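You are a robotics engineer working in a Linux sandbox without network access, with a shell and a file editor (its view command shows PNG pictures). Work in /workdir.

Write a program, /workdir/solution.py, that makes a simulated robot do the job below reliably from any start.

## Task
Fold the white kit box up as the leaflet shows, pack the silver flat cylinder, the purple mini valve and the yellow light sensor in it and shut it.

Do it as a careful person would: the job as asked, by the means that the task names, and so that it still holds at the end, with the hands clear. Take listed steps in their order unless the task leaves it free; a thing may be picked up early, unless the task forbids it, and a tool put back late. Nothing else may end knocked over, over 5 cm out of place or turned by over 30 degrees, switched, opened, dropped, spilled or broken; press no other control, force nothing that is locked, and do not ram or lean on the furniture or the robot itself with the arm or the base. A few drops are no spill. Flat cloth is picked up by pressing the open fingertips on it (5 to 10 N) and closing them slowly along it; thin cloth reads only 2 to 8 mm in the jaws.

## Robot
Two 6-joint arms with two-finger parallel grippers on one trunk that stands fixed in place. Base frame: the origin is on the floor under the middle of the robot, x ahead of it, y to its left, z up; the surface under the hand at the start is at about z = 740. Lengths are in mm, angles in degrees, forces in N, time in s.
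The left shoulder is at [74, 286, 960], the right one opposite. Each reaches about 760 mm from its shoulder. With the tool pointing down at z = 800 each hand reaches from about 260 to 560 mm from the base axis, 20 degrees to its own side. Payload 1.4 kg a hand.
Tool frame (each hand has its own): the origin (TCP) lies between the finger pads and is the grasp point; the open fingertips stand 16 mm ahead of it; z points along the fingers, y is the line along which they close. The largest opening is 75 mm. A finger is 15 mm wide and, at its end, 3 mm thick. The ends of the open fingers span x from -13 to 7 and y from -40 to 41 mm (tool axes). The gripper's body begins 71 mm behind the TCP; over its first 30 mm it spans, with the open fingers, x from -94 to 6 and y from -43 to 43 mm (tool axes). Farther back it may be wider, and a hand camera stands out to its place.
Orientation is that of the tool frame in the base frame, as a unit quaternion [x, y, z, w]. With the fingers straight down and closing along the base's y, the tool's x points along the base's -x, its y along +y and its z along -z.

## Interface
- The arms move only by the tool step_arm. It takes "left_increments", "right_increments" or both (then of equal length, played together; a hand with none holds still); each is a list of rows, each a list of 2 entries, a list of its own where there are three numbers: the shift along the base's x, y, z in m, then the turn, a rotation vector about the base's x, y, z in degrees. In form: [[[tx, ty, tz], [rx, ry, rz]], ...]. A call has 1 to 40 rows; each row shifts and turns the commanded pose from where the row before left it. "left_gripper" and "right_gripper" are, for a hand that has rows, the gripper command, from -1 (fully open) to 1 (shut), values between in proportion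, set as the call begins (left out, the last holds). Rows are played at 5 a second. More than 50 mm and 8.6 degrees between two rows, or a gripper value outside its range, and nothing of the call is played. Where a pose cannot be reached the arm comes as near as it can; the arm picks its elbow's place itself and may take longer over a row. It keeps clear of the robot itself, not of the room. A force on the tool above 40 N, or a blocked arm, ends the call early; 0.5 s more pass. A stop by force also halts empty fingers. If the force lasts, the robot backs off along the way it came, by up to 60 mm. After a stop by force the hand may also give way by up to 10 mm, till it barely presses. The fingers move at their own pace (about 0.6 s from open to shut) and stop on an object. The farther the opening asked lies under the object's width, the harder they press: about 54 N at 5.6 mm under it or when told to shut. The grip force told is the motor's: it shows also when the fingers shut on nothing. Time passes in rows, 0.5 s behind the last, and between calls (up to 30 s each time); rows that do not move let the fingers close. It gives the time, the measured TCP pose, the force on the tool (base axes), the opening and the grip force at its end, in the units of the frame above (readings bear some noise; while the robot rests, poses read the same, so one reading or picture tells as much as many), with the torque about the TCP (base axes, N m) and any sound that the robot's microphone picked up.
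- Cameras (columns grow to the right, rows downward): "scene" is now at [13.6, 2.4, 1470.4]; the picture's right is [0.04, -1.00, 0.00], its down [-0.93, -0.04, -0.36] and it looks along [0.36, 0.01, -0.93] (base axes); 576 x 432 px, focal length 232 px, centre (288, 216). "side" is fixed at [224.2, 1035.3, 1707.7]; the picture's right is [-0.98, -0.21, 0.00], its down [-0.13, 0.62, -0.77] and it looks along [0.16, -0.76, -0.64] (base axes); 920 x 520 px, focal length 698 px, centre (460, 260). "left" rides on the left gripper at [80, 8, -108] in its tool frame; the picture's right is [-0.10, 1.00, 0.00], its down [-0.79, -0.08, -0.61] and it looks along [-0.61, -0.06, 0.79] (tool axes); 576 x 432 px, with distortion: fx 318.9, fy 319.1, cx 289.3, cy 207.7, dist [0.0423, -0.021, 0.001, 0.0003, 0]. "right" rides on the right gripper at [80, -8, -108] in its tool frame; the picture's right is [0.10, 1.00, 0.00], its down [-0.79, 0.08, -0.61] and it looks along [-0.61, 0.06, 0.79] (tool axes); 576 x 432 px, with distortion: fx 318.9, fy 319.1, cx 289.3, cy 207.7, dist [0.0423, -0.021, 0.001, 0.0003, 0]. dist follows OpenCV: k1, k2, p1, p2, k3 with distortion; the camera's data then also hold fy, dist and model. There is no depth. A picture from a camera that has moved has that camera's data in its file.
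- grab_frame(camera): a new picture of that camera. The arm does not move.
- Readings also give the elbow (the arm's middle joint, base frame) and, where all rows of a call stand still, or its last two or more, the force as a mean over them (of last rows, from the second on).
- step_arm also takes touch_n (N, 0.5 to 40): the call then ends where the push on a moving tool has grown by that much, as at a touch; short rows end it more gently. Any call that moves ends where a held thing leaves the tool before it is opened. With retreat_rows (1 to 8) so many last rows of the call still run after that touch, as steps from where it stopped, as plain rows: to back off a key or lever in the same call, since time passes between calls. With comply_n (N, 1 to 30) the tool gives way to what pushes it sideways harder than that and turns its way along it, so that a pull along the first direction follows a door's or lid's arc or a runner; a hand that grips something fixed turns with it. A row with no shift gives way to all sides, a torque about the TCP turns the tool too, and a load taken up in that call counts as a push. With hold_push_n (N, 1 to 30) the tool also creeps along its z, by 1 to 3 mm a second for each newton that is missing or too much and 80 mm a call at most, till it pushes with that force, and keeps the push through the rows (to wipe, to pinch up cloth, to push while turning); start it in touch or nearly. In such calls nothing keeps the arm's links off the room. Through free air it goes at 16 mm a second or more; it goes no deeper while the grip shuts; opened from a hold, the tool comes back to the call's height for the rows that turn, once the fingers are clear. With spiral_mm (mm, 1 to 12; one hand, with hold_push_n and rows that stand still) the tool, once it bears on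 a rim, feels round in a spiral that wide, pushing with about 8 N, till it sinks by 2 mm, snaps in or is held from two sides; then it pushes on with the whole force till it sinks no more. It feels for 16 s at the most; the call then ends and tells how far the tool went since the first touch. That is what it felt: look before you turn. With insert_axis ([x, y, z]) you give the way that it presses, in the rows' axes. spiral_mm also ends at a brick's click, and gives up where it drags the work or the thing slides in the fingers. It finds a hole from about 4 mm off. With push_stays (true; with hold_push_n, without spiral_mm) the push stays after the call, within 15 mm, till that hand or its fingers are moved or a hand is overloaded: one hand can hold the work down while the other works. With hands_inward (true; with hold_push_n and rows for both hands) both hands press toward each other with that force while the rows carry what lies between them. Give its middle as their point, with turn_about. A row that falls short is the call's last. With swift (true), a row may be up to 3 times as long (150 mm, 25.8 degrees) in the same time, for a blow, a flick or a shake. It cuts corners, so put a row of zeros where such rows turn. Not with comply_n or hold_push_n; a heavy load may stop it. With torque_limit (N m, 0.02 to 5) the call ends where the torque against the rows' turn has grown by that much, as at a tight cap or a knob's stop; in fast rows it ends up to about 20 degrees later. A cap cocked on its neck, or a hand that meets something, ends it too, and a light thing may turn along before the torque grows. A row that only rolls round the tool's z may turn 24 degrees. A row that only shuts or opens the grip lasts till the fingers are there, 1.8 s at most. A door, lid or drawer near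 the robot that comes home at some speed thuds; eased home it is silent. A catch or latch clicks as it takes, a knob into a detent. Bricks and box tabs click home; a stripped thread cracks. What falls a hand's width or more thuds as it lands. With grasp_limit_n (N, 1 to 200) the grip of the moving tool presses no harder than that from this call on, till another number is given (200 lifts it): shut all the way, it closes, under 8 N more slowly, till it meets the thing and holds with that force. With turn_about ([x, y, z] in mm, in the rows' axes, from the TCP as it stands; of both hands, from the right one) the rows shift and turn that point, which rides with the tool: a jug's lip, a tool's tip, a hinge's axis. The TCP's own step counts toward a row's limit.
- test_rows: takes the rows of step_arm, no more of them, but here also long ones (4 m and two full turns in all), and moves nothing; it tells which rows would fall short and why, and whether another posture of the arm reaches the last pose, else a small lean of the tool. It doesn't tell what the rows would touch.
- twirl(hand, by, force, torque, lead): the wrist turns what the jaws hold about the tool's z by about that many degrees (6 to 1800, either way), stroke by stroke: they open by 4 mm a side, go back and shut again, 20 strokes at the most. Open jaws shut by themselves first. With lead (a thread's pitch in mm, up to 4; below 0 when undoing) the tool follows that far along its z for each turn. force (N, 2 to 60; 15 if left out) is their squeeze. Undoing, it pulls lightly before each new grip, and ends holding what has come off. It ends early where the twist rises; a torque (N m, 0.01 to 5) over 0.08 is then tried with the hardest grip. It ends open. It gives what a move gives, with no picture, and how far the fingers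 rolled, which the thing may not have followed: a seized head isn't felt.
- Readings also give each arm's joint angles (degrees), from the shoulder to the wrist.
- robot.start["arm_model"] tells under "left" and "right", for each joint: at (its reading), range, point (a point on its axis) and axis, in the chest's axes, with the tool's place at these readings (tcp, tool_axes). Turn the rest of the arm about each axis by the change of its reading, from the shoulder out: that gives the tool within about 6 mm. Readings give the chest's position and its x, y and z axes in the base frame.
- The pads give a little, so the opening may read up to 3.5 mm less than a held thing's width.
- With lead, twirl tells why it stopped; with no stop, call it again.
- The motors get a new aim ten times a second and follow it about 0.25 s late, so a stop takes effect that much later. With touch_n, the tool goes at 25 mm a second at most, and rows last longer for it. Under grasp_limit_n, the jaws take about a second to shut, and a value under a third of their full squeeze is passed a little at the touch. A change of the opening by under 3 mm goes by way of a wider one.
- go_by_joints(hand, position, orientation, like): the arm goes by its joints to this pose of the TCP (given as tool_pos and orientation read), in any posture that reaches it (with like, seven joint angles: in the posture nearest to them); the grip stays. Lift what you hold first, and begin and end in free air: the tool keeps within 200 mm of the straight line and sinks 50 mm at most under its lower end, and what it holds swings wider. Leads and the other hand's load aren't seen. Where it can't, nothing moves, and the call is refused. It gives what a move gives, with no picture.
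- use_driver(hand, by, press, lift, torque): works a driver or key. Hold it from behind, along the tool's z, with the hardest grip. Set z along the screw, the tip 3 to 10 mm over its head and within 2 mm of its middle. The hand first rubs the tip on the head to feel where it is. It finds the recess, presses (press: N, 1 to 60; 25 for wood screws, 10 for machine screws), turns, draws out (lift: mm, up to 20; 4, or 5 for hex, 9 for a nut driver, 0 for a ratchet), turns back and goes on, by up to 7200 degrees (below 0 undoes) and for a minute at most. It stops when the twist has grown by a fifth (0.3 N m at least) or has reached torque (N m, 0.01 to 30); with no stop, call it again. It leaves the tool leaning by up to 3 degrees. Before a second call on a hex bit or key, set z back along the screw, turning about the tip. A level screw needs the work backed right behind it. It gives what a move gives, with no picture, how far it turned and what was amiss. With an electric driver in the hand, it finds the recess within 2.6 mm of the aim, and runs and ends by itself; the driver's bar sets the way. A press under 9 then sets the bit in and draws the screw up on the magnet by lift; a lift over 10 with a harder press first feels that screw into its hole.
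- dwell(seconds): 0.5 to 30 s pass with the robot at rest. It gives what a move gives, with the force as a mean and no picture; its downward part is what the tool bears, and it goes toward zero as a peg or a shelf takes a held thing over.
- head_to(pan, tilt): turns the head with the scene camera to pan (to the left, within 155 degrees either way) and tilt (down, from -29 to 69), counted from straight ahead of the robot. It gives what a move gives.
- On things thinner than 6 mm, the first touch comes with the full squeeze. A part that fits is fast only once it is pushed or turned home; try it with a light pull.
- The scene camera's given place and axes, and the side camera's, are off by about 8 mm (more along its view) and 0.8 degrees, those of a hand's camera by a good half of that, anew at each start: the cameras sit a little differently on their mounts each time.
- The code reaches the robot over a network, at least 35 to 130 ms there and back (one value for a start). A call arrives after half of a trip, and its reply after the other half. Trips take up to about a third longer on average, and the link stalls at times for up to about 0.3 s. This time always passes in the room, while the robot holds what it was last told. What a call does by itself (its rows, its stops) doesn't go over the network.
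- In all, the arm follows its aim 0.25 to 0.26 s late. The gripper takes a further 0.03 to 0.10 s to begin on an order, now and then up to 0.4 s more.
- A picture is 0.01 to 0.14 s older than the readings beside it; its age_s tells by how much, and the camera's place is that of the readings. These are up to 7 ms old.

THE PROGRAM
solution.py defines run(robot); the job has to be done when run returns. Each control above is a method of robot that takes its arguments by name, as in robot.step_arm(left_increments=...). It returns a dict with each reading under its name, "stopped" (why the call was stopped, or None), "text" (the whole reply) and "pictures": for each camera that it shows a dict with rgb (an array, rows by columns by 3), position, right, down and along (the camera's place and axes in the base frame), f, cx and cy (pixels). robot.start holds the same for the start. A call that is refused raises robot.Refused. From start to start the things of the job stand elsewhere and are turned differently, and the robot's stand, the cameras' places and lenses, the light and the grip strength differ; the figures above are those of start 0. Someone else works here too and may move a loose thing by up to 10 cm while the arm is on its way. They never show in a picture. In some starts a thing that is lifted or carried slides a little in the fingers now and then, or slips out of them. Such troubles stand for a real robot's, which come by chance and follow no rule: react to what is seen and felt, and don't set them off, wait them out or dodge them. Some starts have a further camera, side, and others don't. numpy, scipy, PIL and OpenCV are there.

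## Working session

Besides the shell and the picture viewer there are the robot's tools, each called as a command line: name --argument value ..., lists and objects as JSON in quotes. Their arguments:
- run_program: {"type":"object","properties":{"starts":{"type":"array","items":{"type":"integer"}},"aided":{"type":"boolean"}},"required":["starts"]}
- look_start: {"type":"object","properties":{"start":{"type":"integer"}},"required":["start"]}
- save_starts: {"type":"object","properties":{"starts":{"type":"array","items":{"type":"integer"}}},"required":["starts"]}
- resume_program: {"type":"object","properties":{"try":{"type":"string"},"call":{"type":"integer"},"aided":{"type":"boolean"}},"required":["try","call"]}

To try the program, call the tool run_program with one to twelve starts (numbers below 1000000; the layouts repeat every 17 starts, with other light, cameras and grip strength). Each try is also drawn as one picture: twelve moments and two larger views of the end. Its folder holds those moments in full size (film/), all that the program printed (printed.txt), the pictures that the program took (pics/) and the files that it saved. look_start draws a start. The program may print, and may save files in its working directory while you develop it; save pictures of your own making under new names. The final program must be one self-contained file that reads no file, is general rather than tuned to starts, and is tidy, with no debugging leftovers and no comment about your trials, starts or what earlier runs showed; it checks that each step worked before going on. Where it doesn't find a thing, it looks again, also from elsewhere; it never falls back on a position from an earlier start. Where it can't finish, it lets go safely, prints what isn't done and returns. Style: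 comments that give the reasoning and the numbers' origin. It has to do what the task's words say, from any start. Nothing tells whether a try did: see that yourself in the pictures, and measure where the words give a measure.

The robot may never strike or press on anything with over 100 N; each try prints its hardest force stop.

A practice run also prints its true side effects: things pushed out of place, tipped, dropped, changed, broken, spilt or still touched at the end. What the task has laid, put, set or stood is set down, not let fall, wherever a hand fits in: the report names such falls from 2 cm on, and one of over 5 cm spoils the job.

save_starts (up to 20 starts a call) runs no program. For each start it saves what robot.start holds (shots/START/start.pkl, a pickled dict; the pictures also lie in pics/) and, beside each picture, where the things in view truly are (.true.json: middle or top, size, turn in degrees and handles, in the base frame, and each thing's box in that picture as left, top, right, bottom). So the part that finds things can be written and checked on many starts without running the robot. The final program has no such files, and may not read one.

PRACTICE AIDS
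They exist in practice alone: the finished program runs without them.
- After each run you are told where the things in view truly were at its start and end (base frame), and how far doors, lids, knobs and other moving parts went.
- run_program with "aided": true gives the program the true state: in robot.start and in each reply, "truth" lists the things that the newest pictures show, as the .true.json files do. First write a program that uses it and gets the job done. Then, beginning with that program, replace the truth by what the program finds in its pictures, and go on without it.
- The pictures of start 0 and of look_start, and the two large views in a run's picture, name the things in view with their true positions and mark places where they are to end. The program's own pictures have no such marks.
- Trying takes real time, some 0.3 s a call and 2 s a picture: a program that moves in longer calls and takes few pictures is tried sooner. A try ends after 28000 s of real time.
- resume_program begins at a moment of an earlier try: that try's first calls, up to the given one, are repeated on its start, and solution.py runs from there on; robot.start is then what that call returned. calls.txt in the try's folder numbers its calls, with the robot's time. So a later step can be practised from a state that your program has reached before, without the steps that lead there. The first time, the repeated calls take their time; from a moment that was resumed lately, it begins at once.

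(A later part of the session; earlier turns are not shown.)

resume_program --try "045_start9" --call 271 --aided true

```text
start 9: the program ran to its end; ended at 731 s after 28 calls; force stops 1, the hardest at 40 N; side effects: kit box is still touched; picture: runs/046_start9/film.png
truly, at the start (base frame, mm): white kit box middle [349.0, -75.0, 741.0], turned 2.0 degrees; silver flat cylinder middle [301.0, 320.0, 749.0], turned -109.0 degrees; white kit box inside top [349.0, -74.0, 743.0], turned 2.0 degrees; purple mini valve middle [376.0, -560.0, 749.0], turned -61.0 degrees; yellow light sensor middle [538.0, -286.0, 749.0], turned 55.0 degrees; white kit box inner wall middle [354.0, -235.0, 741.0], turned to 0.0 degrees (shut 90.0, open 0.0); white kit box left back ear middle [230.0, 26.0, 741.0], turned to 0.0 degrees (shut 90.0, open 0.0); white kit box wall top middle [353.0, -209.0, 741.0], turned to -0.0 degrees (shut 90.0, open 0.0); white kit box front wall middle [352.0, -181.0, 741.0], turned to -0.0 degrees (shut 90.0, open 0.0); white kit box back wall middle [346.0, 30.0, 741.0], turned to -0.0 degrees (shut 90.0, open 0.0); white kit box left lid wing middle [237.0, 131.0, 741.0], turned to 0.0 degrees (shut 90.0, open 0.0); white kit box left side middle [233.0, -79.0, 741.0], turned to 0.0 degrees (shut 90.0, open 0.0); white kit box left front ear middle [237.0, -186.0, 741.0], turned to -0.0 degrees (shut 90.0, open 0.0); white kit box lid middle [343.0, 131.0, 741.0], turned to 0.0 degrees (shut 90.0, open 0.0); white kit box right front ear middle [468.0, -179.0, 741.0], turned to -0.0 degrees (shut 90.0, open 0.0); white kit box right back ear middle [461.0, 33.0, 741.0], turned to 0.0 degrees (shut 90.0, open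 0.0)
truly, at the end (base frame, mm): white kit box middle [414.0, -116.0, 741.0], turned 4.0 degrees; silver flat cylinder middle [301.0, 320.0, 749.0], turned -109.0 degrees; white kit box inside top [414.0, -114.0, 743.0], turned 4.0 degrees; purple mini valve middle [376.0, -560.0, 749.0], turned -61.0 degrees; yellow light sensor middle [538.0, -286.0, 749.0], turned 55.0 degrees; white kit box inner wall middle [420.0, -190.0, 767.0], turned to 97.7 degrees (shut 90.0, open 0.0); white kit box front wall middle [420.0, -198.0, 766.0], turned to 89.5 degrees (shut 90.0, open 0.0); white kit box wall top middle [420.0, -194.0, 790.0], turned to 81.4 degrees (shut 90.0, open 0.0); white kit box lid flap middle [392.0, 173.0, 812.0], turned to -6.1 degrees (shut 90.0, open 0.0); white kit box right front ear middle [482.0, -189.0, 766.0], turned to 89.6 degrees (shut 90.0, open 0.0); white kit box right side middle [506.0, -109.0, 766.0], turned to 89.1 degrees (shut 90.0, open 0.0); white kit box left side middle [322.0, -123.0, 766.0], turned to 89.6 degrees (shut 90.0, open 0.0); white kit box right back ear middle [473.0, -33.0, 766.0], turned to 90.0 degrees (shut 90.0, open 0.0); white kit box left back ear middle [344.0, -43.0, 766.0], turned to 90.9 degrees (shut 90.0, open 0.0); white kit box right lid wing middle [504.0, 94.0, 780.0], turned to 0.9 degrees (shut 90.0, open 0.0); white kit box back wall middle [406.0, -11.0, 746.0], turned to 11.6 degrees (shut 90.0, open 0.0)
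truly, parts that move: white kit box inner wall turns from 90 (shut) to 0 (open) degrees: 0 at the start, 0 to 98.8 on the way, 97.7 at the end; white kit box left back ear turns from 90 (shut) to 0 (open) degrees: 0 at the start, 0 to 155.1 on the way, 90.9 at the end; white kit box wall top turns from 90 (shut) to 0 (open) degrees: -0 at the start, -0 to 81.8 on the way, 81.4 at the end; white kit box front wall turns from 90 (shut) to 0 (open) degrees: -0 at the start, -0 to 90.5 on the way, 89.5 at the end; white kit box back wall turns from 90 (shut) to 0 (open) degrees: -0 at the start, -0.3 to 72.5 on the way, 11.6 at the end; white kit box left lid wing turns from 90 (shut) to 0 (open) degrees: 0 at the start, 0 to 1 on the way, 0.9 at the end; white kit box left side turns from 90 (shut) to 0 (open) degrees: 0 at the start, 0 to 89.7 on the way, 89.6 at the end; white kit box left front ear turns from 90 (shut) to 0 (open) degrees: -0 at the start, -0 to 90 on the way, 89.6 at the end
```

```bash
cd /workdir && ./lg
```

```text
273 left look 93 230 d [-1. 0.9 -0.5] [0.2 -0.2 0.2] 
275 over [31 336 22] F[0 2 3] box [400, -102, 741] 16.0 bear+=90 bear-=91 fear+=90 fear-=90 flap=0 front=90 inner=98 lid=-0 side+=89 side-=90 top=81
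276 down [30 332 3] F[0 0 -2] 
277 push [32 323 3] F[0 -4 1] flap=-0
278 b5 [33 322 23] F[0 -4 2] flap=0 lid=3
279 b32 [31 280 130] F[0 -2 -1] flap=4 lid=28
281 off [25 347 42] F[1 2 3] back=0 flap=1
285 under [26 308 22] F[0 0 1] lid=9
286 raised [29 258 133] F[0 1 2] lid=26
287 pinch 2 [25 255 129] F[1 2 3] lid=27
288 b50 [24 216 172] F[1 3 5] flap=-5 lid=20
289 b90 [27 97 218] F[1 -2 2] back=71 flap=-18
291 back [26 219 172] F[1 2 4] flap=-6 lid=13
293 off [28 249 206] F[0 2 3] back=32
294 end [28 249 206] F[0 2 3] 
STOP ['stopped in row 2 (right hand): the force on the tool passed its limit at 40 N (the readings are from after the stop); the commanded pose is now the measured one']
END Stop()
```

```bash
cd /workdir && ls && cat mk lg
```

```text
__pycache__
arm.py
calib_outline.py
cam.py
common.py
crop.py
dev.py
dry.py
e.py
e_ears.py
errfit.py
errfit2.py
hingefit.py
kin.py
last
lg
meet.py
meetfit.py
meetfit2.py
mk
model.py
mont.py
old
pics
runs
shots
solution.py
start0
steps.py
t.py
v
vis.py
#!/bin/bash
# mk [run_number checkpoint_name]: build solution.py for an experiment
cd /workdir
( cat kin.py vis.py
if [ -n "$1" ]; then echo "RESUME='$(base64 -w0 runs/$1*/ck_$2.pkl)'"; grep "CHECKPOINT $2 " runs/$1*/log.txt >&2; ls -d runs/$1* >&2; else echo "RESUME=None"; fi
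cat arm.py common.py steps.py e.py ) > solution.py; python3 -m py_compile solution.py
#!/bin/bash
# lg [run]: the log, with the box state shown only where it changed
python3 - "$@" <<'P'
import sys,glob,re
d=sorted(glob.glob('/workdir/runs/'+(sys.argv[1] if len(sys.argv)>1 else '')+'*'))[-1]
t=re.sub(r'\[ +','[',re.sub(' +',' ',open(d+'/log.txt').read().replace('.0,',',').replace('.0]',']')))
old={}; box=None
for l in t.split('\n'):
    m=re.match(r'(.*) (box .*?\] \S+)(.*)',l)
    if m:
        new=dict(re.findall(r'(\S+)=(\S+)',m[3])); ch=[f'{k}={v}' for k,v in new.items() if old.get(k)!=v]; old.update(new)
        l=re.sub(r'(-?\d+)\.\d*',lambda x:str(round(float(x[0]))),m[1]).replace(' ]',']').replace(' load ',' F')+(' '+m[2] if m[2]!=box else '')+' '+' '.join(ch); box=m[2]
    print(l)
P
```

```bash
cd /workdir && cat kin.py arm.py
```

```text
import numpy as np, cv2, pickle
from scipy.spatial.transform import Rotation as Rot
np.set_printoptions(precision=1,suppress=True,linewidth=200)
def RV(v): return Rot.from_rotvec(np.radians(np.asarray(v,float))).as_matrix()
def RX(a): return RV([a,0,0])
def RY(a): return RV([0,a,0])
def RZ(a): return RV([0,0,a])
def rotvec(R): return np.degrees(Rot.from_matrix(R).as_rotvec())
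DOWN=np.array([[-1.,0,0],[0,1,0],[0,0,-1]])
SIDE={'left':1,'right':-1}
LIM=np.array([[-148,173],[-88,118],[2,175],[-88,88],[2,178],[-118,118]],float)
def ik(h,p,R):
    s=SIDE[h]; x,z=R[:,0],R[:,2]
    W=np.asarray(p,float)-44*x-166.3*z-[60,300*s,960]
    az=np.arctan2(W[1],W[0]); e=np.array([np.cos(az),np.sin(az),0]); n=np.array([-e[1],e[0],0])
    pitch=np.arctan2(-z[2],z@e)
    yaw=np.arcsin(np.clip(z@n,-1,1))
    r=W@e-20-74*np.cos(pitch); hgt=W[2]+74*np.sin(pitch)
    a,b=264.,np.hypot(245,60); d=np.hypot(r,hgt)
    c=(a*a+b*b-d*d)/(2*a*b)
    if abs(c)>1: return None
    inner=np.arccos(c); up=np.arctan2(hgt,r)+np.arccos((a*a+d*d-b*b)/(2*a*d))
    q2=90-np.degrees(up)
    fore=np.degrees(up-(np.pi-inner))-np.degrees(np.arctan2(60,245))
    q3=90-fore-q2
    q4=np.degrees(pitch)+fore
    x0=-(e*np.sin(pitch)+np.array([0,0,1])*np.cos(pitch))
    roll=np.degrees(np.arctan2(np.cross(x0,x)@z,x0@x))
    return np.array([-s*np.degrees(az),q2,q3,q4,90+s*np.degrees(yaw),-s*roll])
def margin(h,p,R):
    q=ik(h,p,R)
    if q is None: return -99.
    m=np.minimum(q-LIM[:,0],LIM[:,1]-q); m[2]=min(m[2],q[2]-20)
    return m.min()
def tool(az,tilt=0,roll=0):
    """z leans by tilt toward azimuth az; roll 0 has the camera on the near/lower side"""
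    return RZ(az)@RY(-tilt)@DOWN@RZ(roll)
def azim(h,p): return np.degrees(np.arctan2(p[1]-300*SIDE[h],p[0]-60))
def fk(h,q):
    """TCP, tool axes and the Jacobian (mm and radians) at joint angles q in degrees"""
    s=SIDE[h]; R=np.eye(3); p=np.array([60.,300*s,960]); ax=[];pt=[]
    for a,ang,off in (([0,0,-s],q[0],[20,0,0]),([0,1,0],q[1],[0,0,264]),([0,1,0],q[2]-90,[245,0,60]),([0,1,0],q[3],[74,0,0]),([0,0,s],q[4]-90,[0,0,0]),([-s,0,0],q[5],[166.3,0,-44])):
        ax.append(R@a); pt.append(p); R=R@RV(np.array(a)*ang); p=p+R@off
    ax=np.array(ax); pt=np.array(pt)
    return p,R@np.array([[0,0,1],[0,1,0],[-1,0,0.]]),np.vstack([np.cross(ax,p-pt).T,ax.T])
def joints(last,h): return np.delete(np.array(last[h+'_joint angles'],float),2)
KP=np.array([80,80,80,10,10,10.]); FRICTION=np.array([.25,1.25,.75,.55,.55,.55]); TIP=16.
GIVE=np.array([.06,.025,.045,.22,.23,.08]); PLAY=np.array([.155,-.07,.19,.2,.21,.05]); LEAN=RY(-.78)
def steps(n,ease):
    return (np.r_[np.arange(1,n),n-.45,n-.15,n] if ease else np.arange(1,n+1))/n
class Arm:
    def __init__(s,hand,start):
        s.h=hand; s.point=np.array([0,0,TIP]); s.sights=[]; s.tips=None
        s.model=np.zeros(15); s.base=np.array([60,300*SIDE[hand],960.])
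        s.lead=np.array([-FRICTION,FRICTION]); s.trim=np.zeros(6)
        s.way=np.zeros(6); s.q=None; s.load=np.zeros(3); s.qcmd=None
        s.read(start); s.resync()
        v=View(start['pictures'][hand]); s.mount=(np.array([80,8*SIDE[hand],-108.]),s.R.T@v.R)
    def read(s,r,free=False):
        s.p=np.array(r[s.h+'_tool_pos'],float); s.R=Rot.from_quat(r[s.h+'_orientation']).as_matrix()
        q=ik(s.h,s.p,s.R); qj=joints(r,s.h); q=(q+qj)/2 if q is not None and abs(q-qj).max()<.7 else qj
        if s.qcmd is not None:
            s.slid=np.where(abs(q-s.q)>.25,np.sign(q-s.q),0)
            w=1/(FRICTION*np.where(s.slid==0,.7,.4)+.05); A=np.degrees(s.jac(q).T/1000/KP[:,None])
            s.load=np.linalg.lstsq(A*w[:,None],(s.qcmd-q-s.friction(s.slid*.8))*w,rcond=None)[0]
        s.q=q; s.gap=r[s.h+'_finger_gap']; s.F=np.array(r[s.h+'_ft_force'],float)
    def friction(s,way): return s.lead.mean(0)+way*(s.lead[1]-s.lead[0])/2
    def resync(s):
        s.cmd=(s.p,s.R); s.qcmd=s.q.copy(); s.qdes=s.q.copy(); s.way[:]=0; s.trim[:]=0; s.force=np.zeros(3); s.load=np.zeros(3); s.aim=s.tip()
    def use(s,point):
        s.aim=(s.aim[0]+s.aim[1]@(np.asarray(point,float)-s.point),s.aim[1]); s.point=np.array(point,float)
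    def jac(s,q):
        p,R,J=fk(s.h,q); return J[:3]+np.cross(J[3:].T,R@s.point).T
    def bend(s,q,F,model):
        p,R,J=fk(s.h,q); at=lambda point:J[:3]+np.cross(J[3:].T,R@point).T
        torque=(14*at([-40,-4*SIDE[s.h],-110])[2]+at(s.point).T@F)/1000
        fore=4*np.sin(np.radians(q[1]+q[2])); torque[1:3]-=[5*np.sin(np.radians(q[1]))+fore,fore]
        return model[:6]-GIVE*torque-PLAY*np.tanh(torque/.28)
    def tool(s,q,F=np.zeros(3),model=None):
        m=s.model if model is None else model; p,R,_=fk(s.h,q+s.bend(q,F,m))
        return s.base+m[6:9]+LEAN@(p-s.base),LEAN@R
    def camera(s,q,F=np.zeros(3),model=None):
        m=s.model if model is None else model; p,R=s.tool(q,F,m)
        return p+R@(s.mount[0]+m[9:12]),R@RV(m[12:])@s.mount[1]
    def tip(s):
        p,R=s.tool(s.q,s.load); return p+R@s.point,R
    def solve(s,p,R,F=np.zeros(3)):
        p,R=s.base+LEAN.T@(p-R@s.point-s.base-s.model[6:9]),LEAN.T@R; q=ik(s.h,p,R)
        assert q is not None and margin(s.h,p,R)>0,('unreachable',s.h,p,q)
        return q-s.bend(q-s.model[:6],F,s.model)
    def command(s,q,force):
        step=(q-s.qdes)/.2; s.trim*=np.clip(1-abs(step)/10,0,1); s.way=np.clip(s.way+step,-1,1); s.qdes=q; s.force=force
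        return q+s.friction(s.way)+s.trim+np.degrees(s.jac(q).T@force/1000/KP)
    def nudge(s):
        """one more command for the joints that came to rest off their aim in free air"""
        err=s.qdes-s.q; off=abs(err)*np.maximum(np.linalg.norm(s.jac(s.q),axis=0),120)/57.3>.7
        again=off&(np.sign(err)==np.sign(s.way))&(abs(s.way)>.9)
        s.trim=np.where(again,s.trim+err,np.where(off,0,s.trim)); s.way=np.where(off,np.sign(err),s.way)
        return [s.command(s.qdes,s.force)]
    def line(s,way,step=25,ang=6):
        """joint commands along straight lines through way: (tip, axes[, force])"""
        out=[]
        for w in way:
            p,R=np.asarray(w[0],float),w[1]; F=np.asarray(w[2],float) if len(w)>2 else np.zeros(3)
            p0,R0=s.aim; F0=s.force; rv=rotvec(R@R0.T)
            n=int(max(1,np.ceil(np.linalg.norm(p-p0)/step),np.ceil(np.linalg.norm(rv)/ang),np.ceil(np.linalg.norm(F-F0)/4)))
            for t in steps(n,w is way[-1] and np.linalg.norm(p-p0)/n>8): out.append(s.command(s.solve(p0+t*(p-p0),RV(t*rv)@R0,F0+t*(F-F0)),F0+t*(F-F0)))
            s.aim=(p,R)
        return out
    def swing(s,p,R):
        q0,q1=s.qdes,s.solve(np.asarray(p,float),R); n=int(max(1,np.ceil((abs(q1-q0)/[4,4,5,7,7,7]).max())))
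        s.aim=(np.asarray(p,float),R)
        return [s.command(q0+t*(q1-q0),np.zeros(3)) for t in steps(n,True)]
    def rows(s,qs):
        rows=[]
        for q in qs:
            p,R,_=fk(s.h,q); d,w=p-s.cmd[0],rotvec(R@s.cmd[1].T)
            n=int(max(1,np.ceil(np.linalg.norm(d)/48),np.ceil(np.linalg.norm(w)/8.4)))
            rows+=[[(d/n/1000).tolist(),(w/n).tolist()]]*n; s.cmd=(p,R); s.qcmd=q
        return rows
    def misfit(s,model,box):
        """how badly a model explains the fingertips' pixels and the camera places found from the blank"""
        out=[(model-np.eye(15)[6]*4*model[3])/[.8,.4,.6,3,3,3,4,4,4,6,4,7,.5,.5,.5]]
        for q,p,R,weight in s.sights:
            cp,cR=s.camera(q,model=model); tp,tR=s.tool(q,model=model)
            Q=(box.R.T@cR)@R.T
            out.append(weight@np.r_[box.R.T@(tp-box.p)-(p+R@cR.T@(tp-cp)),rotvec(Q)])
        if s.tips is not None:
            view,pixels=s.tips; view.p,view.R=s.mount[0]+model[9:12],RV(model[12:])@s.mount[1]
            out.append((view.project(FINGER_ENDS)-pixels).ravel()/.4)
        return np.hstack(out)
FINGER_ENDS=np.array([[4.6,38.7,TIP],[4.6,-38.7,TIP]])
def finger_ends(view,grey):
    """pixels of the open fingers' ends; view is placed in the tool's frame"""
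    out=[]
    for end in FINGER_ENDS:
        x=view.project(end); d=x-view.project(end*[1,1.03,.4]); d/=np.linalg.norm(d); n=np.array([-d[1],d[0]])
        a=np.arange(-60,45,.25); b=np.arange(-55,55,.25); X=x+a[:,None,None]*d+b[None,:,None]*n
        g=map_coordinates(grey,[X[...,1],X[...,0]],order=1); parts,_=label(g<(np.percentile(g,3)+np.median(g))/2)
        finger=parts==np.bincount(parts[0][parts[0]>0]).argmax(); i=np.nonzero(finger.sum(1)>=12)[0][-1]
        out.append(x+a[i]*d+b[finger[i-8]].mean()*n)
    return np.array(out)
STILL=[[0,0,0],[0,0,0]]
class Stop(Exception): pass
class Rig:
    def __init__(s,robot):
        s.r=robot; s.last=robot.start; s.arm={h:Arm(h,robot.start) for h in SIDE}; s.n=0; s.log=[]; s.moves=[]
    def play(s,plans,grip=None,wait=1,**k):
        rows={h:s.arm[h].rows(q) for h,q in plans.items()}; n=max(len(r) for r in rows.values())+wait
        for h in rows: rows[h]+=[STILL]*(n-len(rows[h]))
        for h,g in (grip or {}).items(): k[h+'_gripper']=1-g/37.5
        for i in range(0,n,40):
            s.last=s.r.step_arm(**{h+'_increments':r[i:i+40] for h,r in rows.items()},**k); s.n+=1
            for a in s.arm.values(): a.read(s.last)
            for h in rows: a=s.arm[h]; s.moves.append((s.n,h,a.qcmd.copy(),a.q.copy(),a.qdes.copy(),a.way.copy(),a.force.copy(),a.F.copy()))
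            if s.last['stopped'] or 'out of reach' in s.last['text'] or 'fell short' in s.last['text']:
                print('STOP',s.extra())
                for h in (s.arm if s.last['stopped'] else rows): s.arm[h].resync()
                raise Stop()
        if s.extra(): print('   note',s.extra())
        return True
    def extra(s):
        known=('stops so far','time','left_','right_','chest','head pan','left joints allow','right joints allow')
        return [l[:250] for l in s.last['text'].split('\n') if not l.startswith(known)] or ''
    def move(s,h,*way,step=25,ang=6,gap=None,wait=1,**k):
        return s.play({h:s.arm[h].line(way,step,ang)},None if gap is None else {h:gap},wait,**k)
    def swing(s,h,p,R,gap=None,wait=1): return s.play({h:s.arm[h].swing(p,R)},None if gap is None else {h:gap},wait)
    def settle(s,h,within=1.8,tries=3):
        a=s.arm[h]
        for _ in range(tries):
            if np.linalg.norm(a.tip()[0]-a.aim[0])<within: return
            s.play({h:a.nudge()})
    def insist(s,h,within=4,most=10,tries=3):
        """the soft arm stops short of its aim against a load: add the push that is missing"""
        a=s.arm[h]
        for _ in range(tries):
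            lag=a.aim[0]-a.tip()[0]
            if np.linalg.norm(lag)<within: return True
            force=a.load+lag/np.linalg.norm(lag)*.7
            if np.linalg.norm(force)>most: return False
            s.move(h,(*a.aim,force))
        return np.linalg.norm(a.aim[0]-a.tip()[0])<within
    def dwell(s,seconds):
        s.last=s.r.dwell(seconds=seconds); s.n+=1
        for a in s.arm.values(): a.read(s.last)
    def say(s,h,tag=''):
        a=s.arm[h]; p,R=a.tip(); print(s.n,h[0],tag,'tip',p,'err',p-a.aim[0],rotvec(R@a.aim[1].T),'load',a.load,'gap',a.gap)
    def pic(s,cam,tag=''):
        r=s.r.grab_frame(camera=cam); s.n+=1; s.truth=r.get('truth'); v=View(r['pictures'][cam])
        if cam in SIDE:
            a=s.arm[cam]; v.p,v.R=a.camera(a.q,a.load); v.pivot=a.tool(a.q,a.load)[0]
        s.log.append(dict(n=s.n,tag=tag,cam=cam,reply=r,last={k:v for k,v in s.last.items() if k!='pictures'},pose=(v.p,v.R,v.pivot),box=copy.deepcopy(getattr(s,'box',None).__dict__) if hasattr(s,'box') else None,
            arms={h:dict(q=a.q.copy(),qcmd=a.qcmd.copy(),load=a.load.copy(),point=a.point.copy(),model=a.model.copy(),force=a.force.copy(),mount=a.mount) for h,a in s.arm.items()}))
        if s.truth: s.last['truth']=s.truth
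        return v
    def sight(s,h):
        """one picture of the flat blank for the arm's calibration"""
        a=s.arm[h]; v=s.pic(h,'calib'); first=not a.sights
        starts=[(0,0),(4,0),(-4,0),(0,4),(0,-4)] if first else [(0,0)]
        b=max((v.fit(s.box.moved(np.r_[0,0,0,x,y,0],v.pivot),(30,20,14,10,6,4,3),[20,20,20,5,5,5]) for x,y in starts),key=lambda b:b.hits)
        print(s.n,h,'sight',b.hits,b.total,b.p-s.box.p,rotvec(b.R@s.box.R.T))
        if b.hits>70 and b.hits>.4*b.total:
            T=np.kron(np.eye(2),b.R.T); cov=T@b.cov@T.T+np.diag(np.r_[[.5]*3,[.12]*3]**2)
            a.sights.append((a.q.copy(),b.R.T@(v.p-b.p),b.R.T@v.R,np.linalg.inv(np.linalg.cholesky(cov))))
        grey=v.rgb.max(2).astype(np.float32); a.grey=np.maximum(getattr(a,'grey',0),grey)
        v=copy.copy(v); v.p,v.R=a.mount; a.tips=(v,finger_ends(v,a.grey))
        s.calibrate()
    def calibrate(s):
        arms=list(s.arm.values()); x0=np.r_[s.box.p[:2],s.box.yaw]
        def f(z): return np.hstack([a.misfit(m,Box(*z[:3])) for a,m in zip(arms,z[3:].reshape(2,-1))]+[(z[:3]-s.rough)/[10,10,1.5]])
        r=least_squares(f,np.hstack([x0]+[a.model for a in arms]),loss='soft_l1',f_scale=2,max_nfev=8); s.box=Box(*r.x[:3])
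        for a,m in zip(arms,r.x[3:].reshape(2,-1)):
            a.model=m; p,R=a.tool(a.qdes,a.force); a.aim=(p+R@a.point,R)
        s.chi=(r.fun**2).sum()
    def save(s): pickle.dump((s.log,s.moves),open('log.pkl','wb'))
    def look(s,h,hinges=(),tag=''):
        v=s.pic(h,tag); b=v.fit(s.box,(14,8,5,3),[6,6,1.5,.3,.3,2]+[8]*len(hinges),hinges)
        print(s.n,h,'look',b.hits,b.total,'d',b.p-s.box.p,rotvec(b.R@s.box.R.T),{k:round(b.angle[k]) for k in hinges} or '')
        if b.hits>40: s.box=Box(*b.p[:2],b.yaw).but(**b.angle)
    def mark(s,name,quiet=False):
        for a in s.arm.values(): a.grey=0; a.tips=None
        d={k:v for k,v in s.__dict__.items() if k not in('r','log','moves','last','arm','box')}
        d['arm']={h:a.__dict__ for h,a in s.arm.items()}; d['box']=s.box.__dict__
        pickle.dump(d,open(f'ck_{name}.pkl','wb')); quiet or print('CHECKPOINT',name,s.n)
def boxpose(b):
    t={x['name']:x for x in b.last['truth']}['white kit box']; return t['centre'][0],t['centre'][1],t['yaw']
TRUE={'back wall':'back','lid':'lid','lid flap':'flap','front wall':'front','wall top':'top','inner wall':'inner'}
for _k,_s in(('right','+'),('left','-')): TRUE.update({_k+' side':'side'+_s,_k+' front ear':'fear'+_s,_k+' back ear':'bear'+_s,_k+' lid wing':'wing'+_s})
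def ang(b): return {TRUE[t['name'][14:]]:t['now'] for t in b.last['truth'] if 'now' in t}
def state(b,m=.9):
    t={x['name']:x for x in b.last['truth']}.get('white kit box',{})
    return f"box {t.get('centre')} {t.get('yaw')} {t.get('tilt') or ''} "+' '.join(f'{k}={v:.0f}' for k,v in sorted(ang(b).items()) if abs(v)>m or k in('back','lid','flap'))
_f=open('log.txt','w')
def print(*a): _f.write(' '.join(str(x) for x in a)+'\n'); _f.flush()
def run(robot):
    if RESUME:
        import base64
        d=pickle.loads(base64.b64decode(RESUME)); b=Rig.__new__(Rig); b.__dict__=d; b.r=robot; b.log=[]; b.moves=[]; b.last=robot.start
        for h in SIDE: a=Arm.__new__(Arm); a.__dict__=d['arm'][h]; b.arm[h]=a
        x=Box(0,0,0); x.__dict__=d['box']; b.box=x
    else: b=Rig(robot)
    try: main(b)
    except (Stop,AssertionError) as e: print('END',repr(e)); b.pic('side')
    except Exception:
        import traceback; print(traceback.format_exc())
    finally: b.save()
```

```bash
cd /workdir && cat vis.py common.py
```

```text
from scipy.ndimage import map_coordinates,label
from scipy.optimize import least_squares
import copy
TABLE=740.; CARD=3.
def _both(pts): return pts+[(-u,v) for u,v in pts[::-1]]
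def _panels():
    P={'base':(None,_both([(91.5,-81.5),(91.5,81.5)]),(0,0),(0,1)),
       'back':('base',_both([(92,81.5),(92,129.7)]),(0,81.5),(0,1)),
       'lid':('back',_both([(87.8,129.7),(87.8,282.5)]),(0,129.7),(0,1)),
       'flap':('lid',_both([(83,282.5),(71,323.5)]),(0,282.5),(0,1)),
       'front':('base',_both([(92.3,-129.6),(92.3,-81.5)]),(0,-81.5),(0,-1)),
       'top':('front',_both([(88,-136.3),(88,-129.6)]),(0,-129.6),(0,-1)),
       'inner':('top',_both([(28,-182.8),(30,-185.8),(60,-185.8),(62,-182.8),(86,-182.8),(88,-136.3)]),(0,-136.3),(0,-1))}
    for s,k in((1,'+'),(-1,'-')):
        m=lambda pts:[(s*u,v) for u,v in pts][::s]
        P['side'+k]=('base',m([(91.5,-78.2),(140,-78.2),(140,78.2),(91.5,78.2)]),(91.5*s,0),(s,0))
        P['fear'+k]=('side'+k,m([(95,-138.7),(128,-138.7),(138,-118.7),(138,-78.2),(95,-78.2)]),(0,-78.2),(0,-1))
        P['bear'+k]=('side'+k,m([(95,78.2),(138,78.2),(138,113.7),(128,134.1),(95,134.1)]),(0,78.2),(0,1))
        P['wing'+k]=('lid',m([(87,136.2),(96.4,138.3),(107,146.7),(118,161.7),(127.6,180.4),(127.6,261.4),(87,277.5)]),(87*s,0),(s,0))
    return P
PANELS=_panels(); NAMES=list(PANELS)
def _edges(step=4.):
    """points along each panel's rim: place, outward normal, panel, and the panel beyond a crease (-1 at a cut)"""
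    loops=[(n,PANELS[n][1]) for n in NAMES]+[('base',[(u,-73.2),(u+36,-73.2),(u+36,-77.7),(u,-77.7)]) for u in(27,-63)]
    out=[]
    for n,loop in loops:
        loop=np.array(loop,float)
        for a,b in zip(loop,np.roll(loop,-1,0)):
            L=np.linalg.norm(b-a); normal=np.array([b[1]-a[1],a[0]-b[0]])/L
            for t in np.linspace(2.5/L,1-2.5/L,max(2,int(L/step))) if L>6 else []:
                x=a+t*(b-a); near=[i for i,m in enumerate(NAMES) if m!=n and cv2.pointPolygonTest(np.float32(PANELS[m][1]),tuple(x+1.2*normal),False)>0]
                out.append((*x,*normal,NAMES.index(n),near[0] if near else -1))
    return np.array(out)
_E=_edges(); _E=np.vstack([np.c_[_E,np.full(len(_E),s)] for s in(1,-1)])
E_FACE=_E[:,6]; E_AT=np.c_[_E[:,:2],E_FACE*CARD/2]; E_OUT=np.c_[_E[:,2:4],0*E_FACE]; E_PANEL=_E[:,4].astype(int); E_NEXT=_E[:,5].astype(int)
HULLS=[]
for _n in NAMES:
    _h=cv2.convexHull(np.float32(PANELS[_n][1]))[:,0]; _d=np.roll(_h,-1,0)-_h; _m=np.c_[_d[:,1],-_d[:,0]]/np.linalg.norm(_d,axis=1)[:,None]
    HULLS.append((_m,(_m*_h).sum(1)))
class Box:
    def __init__(s,x,y,yaw):
        s.p=np.array([x,y,TABLE+CARD/2]); s.R=RZ(yaw); s.angle=dict.fromkeys(NAMES,0.)
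    @property
    def yaw(s): return np.degrees(np.arctan2(s.R[1,0],s.R[0,0]))
    def but(s,**angles):
        b=copy.copy(s); b.angle={**s.angle,**angles}; return b
    def frames(s):
        F={None:(s.R,s.p)}
        for n,(parent,_,(u,v),(du,dv)) in PANELS.items():
            R,p=F[parent]; a=np.radians(s.angle[n]); K=np.array([[0,0,-du],[0,0,-dv],[du,dv,0.]])
            Q=R@(np.eye(3)+np.sin(a)*K+(1-np.cos(a))*K@K); F[n]=(Q,p+(R-Q)@[u,v,0])
        return np.array([F[n][0] for n in NAMES]),np.array([F[n][1] for n in NAMES])
    def on(s,name,uvw):
        R,p=s.frames(); i=NAMES.index(name); return p[i]+R[i]@np.asarray(uvw,float)
    def points(s,idx):
        R,p=s.frames(); k=E_PANEL[idx]; return np.einsum('nij,nj->ni',R[k],E_AT[idx])+p[k]
    def moved(s,d,pivot,hinges=()):
        b=s.but(**{n:s.angle[n]+a for n,a in zip(hinges,d[6:])}); Q=RV(d[3:6]); b.p=pivot+Q@(s.p-pivot)+d[:3]; b.R=Q@s.R; return b
class View:
    def __init__(s,pic):
        s.p=np.array(pic['position'],float)
        u,_,vt=np.linalg.svd(np.array([pic['right'],pic['down'],pic['along']],float).T); s.R=u@vt
        s.f=np.array([pic['f'],pic.get('fy',pic['f'])],float); s.c=np.array([pic['cx'],pic['cy']],float)
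        s.dist=np.array(pic.get('dist',np.zeros(5)),float); s.rgb=pic['rgb']
        f=cv2.GaussianBlur(s.rgb.astype(np.float32),(0,0),.7); s.white=f[...,2]-.45*f[...,0]; s.light=f.max(2); s.pivot=s.p
    def project(s,P):
        X=(np.asarray(P,float)-s.p)@s.R
        z=np.maximum(X[...,2],1e-3); x=X[...,0]/z; y=X[...,1]/z; r=np.minimum(x*x+y*y,2.5)
        k1,k2,p1,p2,k3=s.dist; g=1+r*(k1+r*(k2+r*k3))
        return np.stack([x*g+2*p1*x*y+p2*(r+2*x*x),y*g+p1*(r+2*y*y)+2*p2*x*y],-1)*s.f+s.c
    def inside(s,x,rim=3): return ((x>rim)&(x<np.array(s.rgb.shape[1::-1])-1-rim)).all(-1)
    def rim(s,box):
        """the rim points that this camera should see: their numbers, pixels and outward normals"""
        R,p=box.frames(); k=E_PANEL; P=np.einsum('nij,nj->ni',R[k],E_AT)+p[k]; ray=s.p-P; ray/=np.linalg.norm(ray,axis=1)[:,None]
        facing=(R[k,:,2]*ray).sum(1)*E_FACE; beyond=(R[E_NEXT,:,2]*ray).sum(1)*E_FACE
        x=s.project(P); idx=np.nonzero((facing>.12)&((E_NEXT<0)|(beyond<0))&s.inside(x)&((P-s.p)@s.R[:,2]>40))[0]
        free=np.ones(len(idx),bool)
        for i,(normals,offsets) in enumerate(HULLS):
            a=(s.p-p[i])@R[i]; b=(P[idx]-p[i])@R[i]; crosses=(b[:,2]*a[2]<0)&(k[idx]!=i)
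            hit=b[:,:2]+(a[:2]-b[:,:2])*(b[:,2]/np.where(crosses,b[:,2]-a[2],1))[:,None]
            free&=~(crosses&((hit@normals.T-offsets).max(1)<1))
        idx=idx[free]; out=np.einsum('nij,nj->ni',R[k[idx]],E_OUT[idx]); x=x[idx]
        t=s.project(P[idx]+np.cross(R[k[idx],:,2],out))-x; n=np.c_[t[:,1],-t[:,0]]/(np.linalg.norm(t,axis=1)[:,None]+1e-9)
        return idx,x,n*np.sign(((s.project(P[idx]+out)-x)*n).sum(1))[:,None]
    def match(s,box,reach):
        idx,x,n=s.rim(box); k=np.arange(-reach-1,reach+1.01,.5); X=x[:,None]+k[None,:,None]*n[:,None]
        w=map_coordinates(s.white,[X[...,1],X[...,0]],order=1,cval=np.nan); g=np.nan_to_num(w[:,:-4]-w[:,4:]); k=k[2:-2]
        if reach>4: g[cv2.erode(map_coordinates(s.light,[X[...,1],X[...,0]],order=1),np.ones((1,9)))[:,2:-2]<60]*=.3
        j=np.clip((np.minimum(g,45+g/10)*(1-.3*(k/reach)**2)).argmax(1),1,len(k)-2); i=np.arange(len(x))
        a,b,c=g[i,j-1],g[i,j],g[i,j+1]; off=k[j]+.5*np.clip(.5*(a-c)/np.minimum(a-2*b+c,-1e-6),-1,1); ok=b>14
        return idx[ok],(x+off[:,None]*n)[ok],n[ok],len(idx)
    def fit(s,box,reaches,sigma,hinges=()):
        """sigma: how far shift (mm), turn and hinges (degrees) are expected to be off"""
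        d=np.zeros(6+len(hinges)); prior=np.diag(1/np.asarray(sigma,float)**2); H=prior; r=np.zeros(0); total=0
        for reach in reaches:
            idx,y,n,total=s.match(box.moved(d,s.pivot,hinges),reach)
            if len(idx)<8: break
            f=lambda d:((s.project(box.moved(d,s.pivot,hinges).points(idx))-y)*n).sum(1)
            r=f(d); J=np.array([(f(d+e*.05)-r)/.05 for e in np.eye(len(d))]).T; scale=max(.5,reach/5); step=np.zeros(len(d))
            for _ in range(6):
                w=1/(scale**2+(r+J@step)**2)/4; H=J.T@(w[:,None]*J)+prior; step=-np.linalg.solve(H,J.T@(w*r)+prior@d)
            d=d+step; r=r+J@step
        b=box.moved(d,s.pivot,hinges); b.cov=np.linalg.inv(H); b.hits=int((abs(r)<1).sum()); b.total=total
        return b
    def draw(s,box):
        im=cv2.resize(s.rgb[...,::-1],None,fx=2,fy=2,interpolation=cv2.INTER_CUBIC)
        for x in s.rim(box)[1]: cv2.circle(im,tuple(np.round((x*2+.5)*4).astype(int).tolist()),5,(0,0,255),-1,cv2.LINE_AA,2)
        return im
def calib(b):
    b.rough=np.array(boxpose(b))+[5,-5,1]; b.box=Box(*b.rough)
    L,Rr=b.arm['left'],b.arm['right']
    park={h:([250,420*SIDE[h],960],tool(30*SIDE[h])) for h in SIDE}
    b.play({h:b.arm[h].swing(*park[h]) for h in SIDE})
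    for h in ('right','left'):
        s=SIDE[h]; c=b.box.p+[0,70,0]
        for (u,v,z),R in [((-40,150,190),tool(-s*40,5)),((60,160,110),tool(-s*90,20)),((-110,150,100),tool(-s*90,20)),((-60,230,80),RX(-s*45)@DOWN),((60,200,70),RX(-s*35)@DOWN),((-60,60,90),RX(-s*20)@DOWN),((0,40,110),tool(-s*45,25,s*60)),((-40,170,70),tool(-s*30,-5))]:
            p=c+[u,s*v,z]
            if margin(h,p-R@[0,0,16],R)<4: print('skip',u,v,z); continue
            b.swing(h,p,R); b.say(h); b.sight(h)
        print(h,b.arm[h].model,b.chi,b.box.p,b.box.yaw)
        b.swing(h,*park[h])
    b.mark('calib')
```

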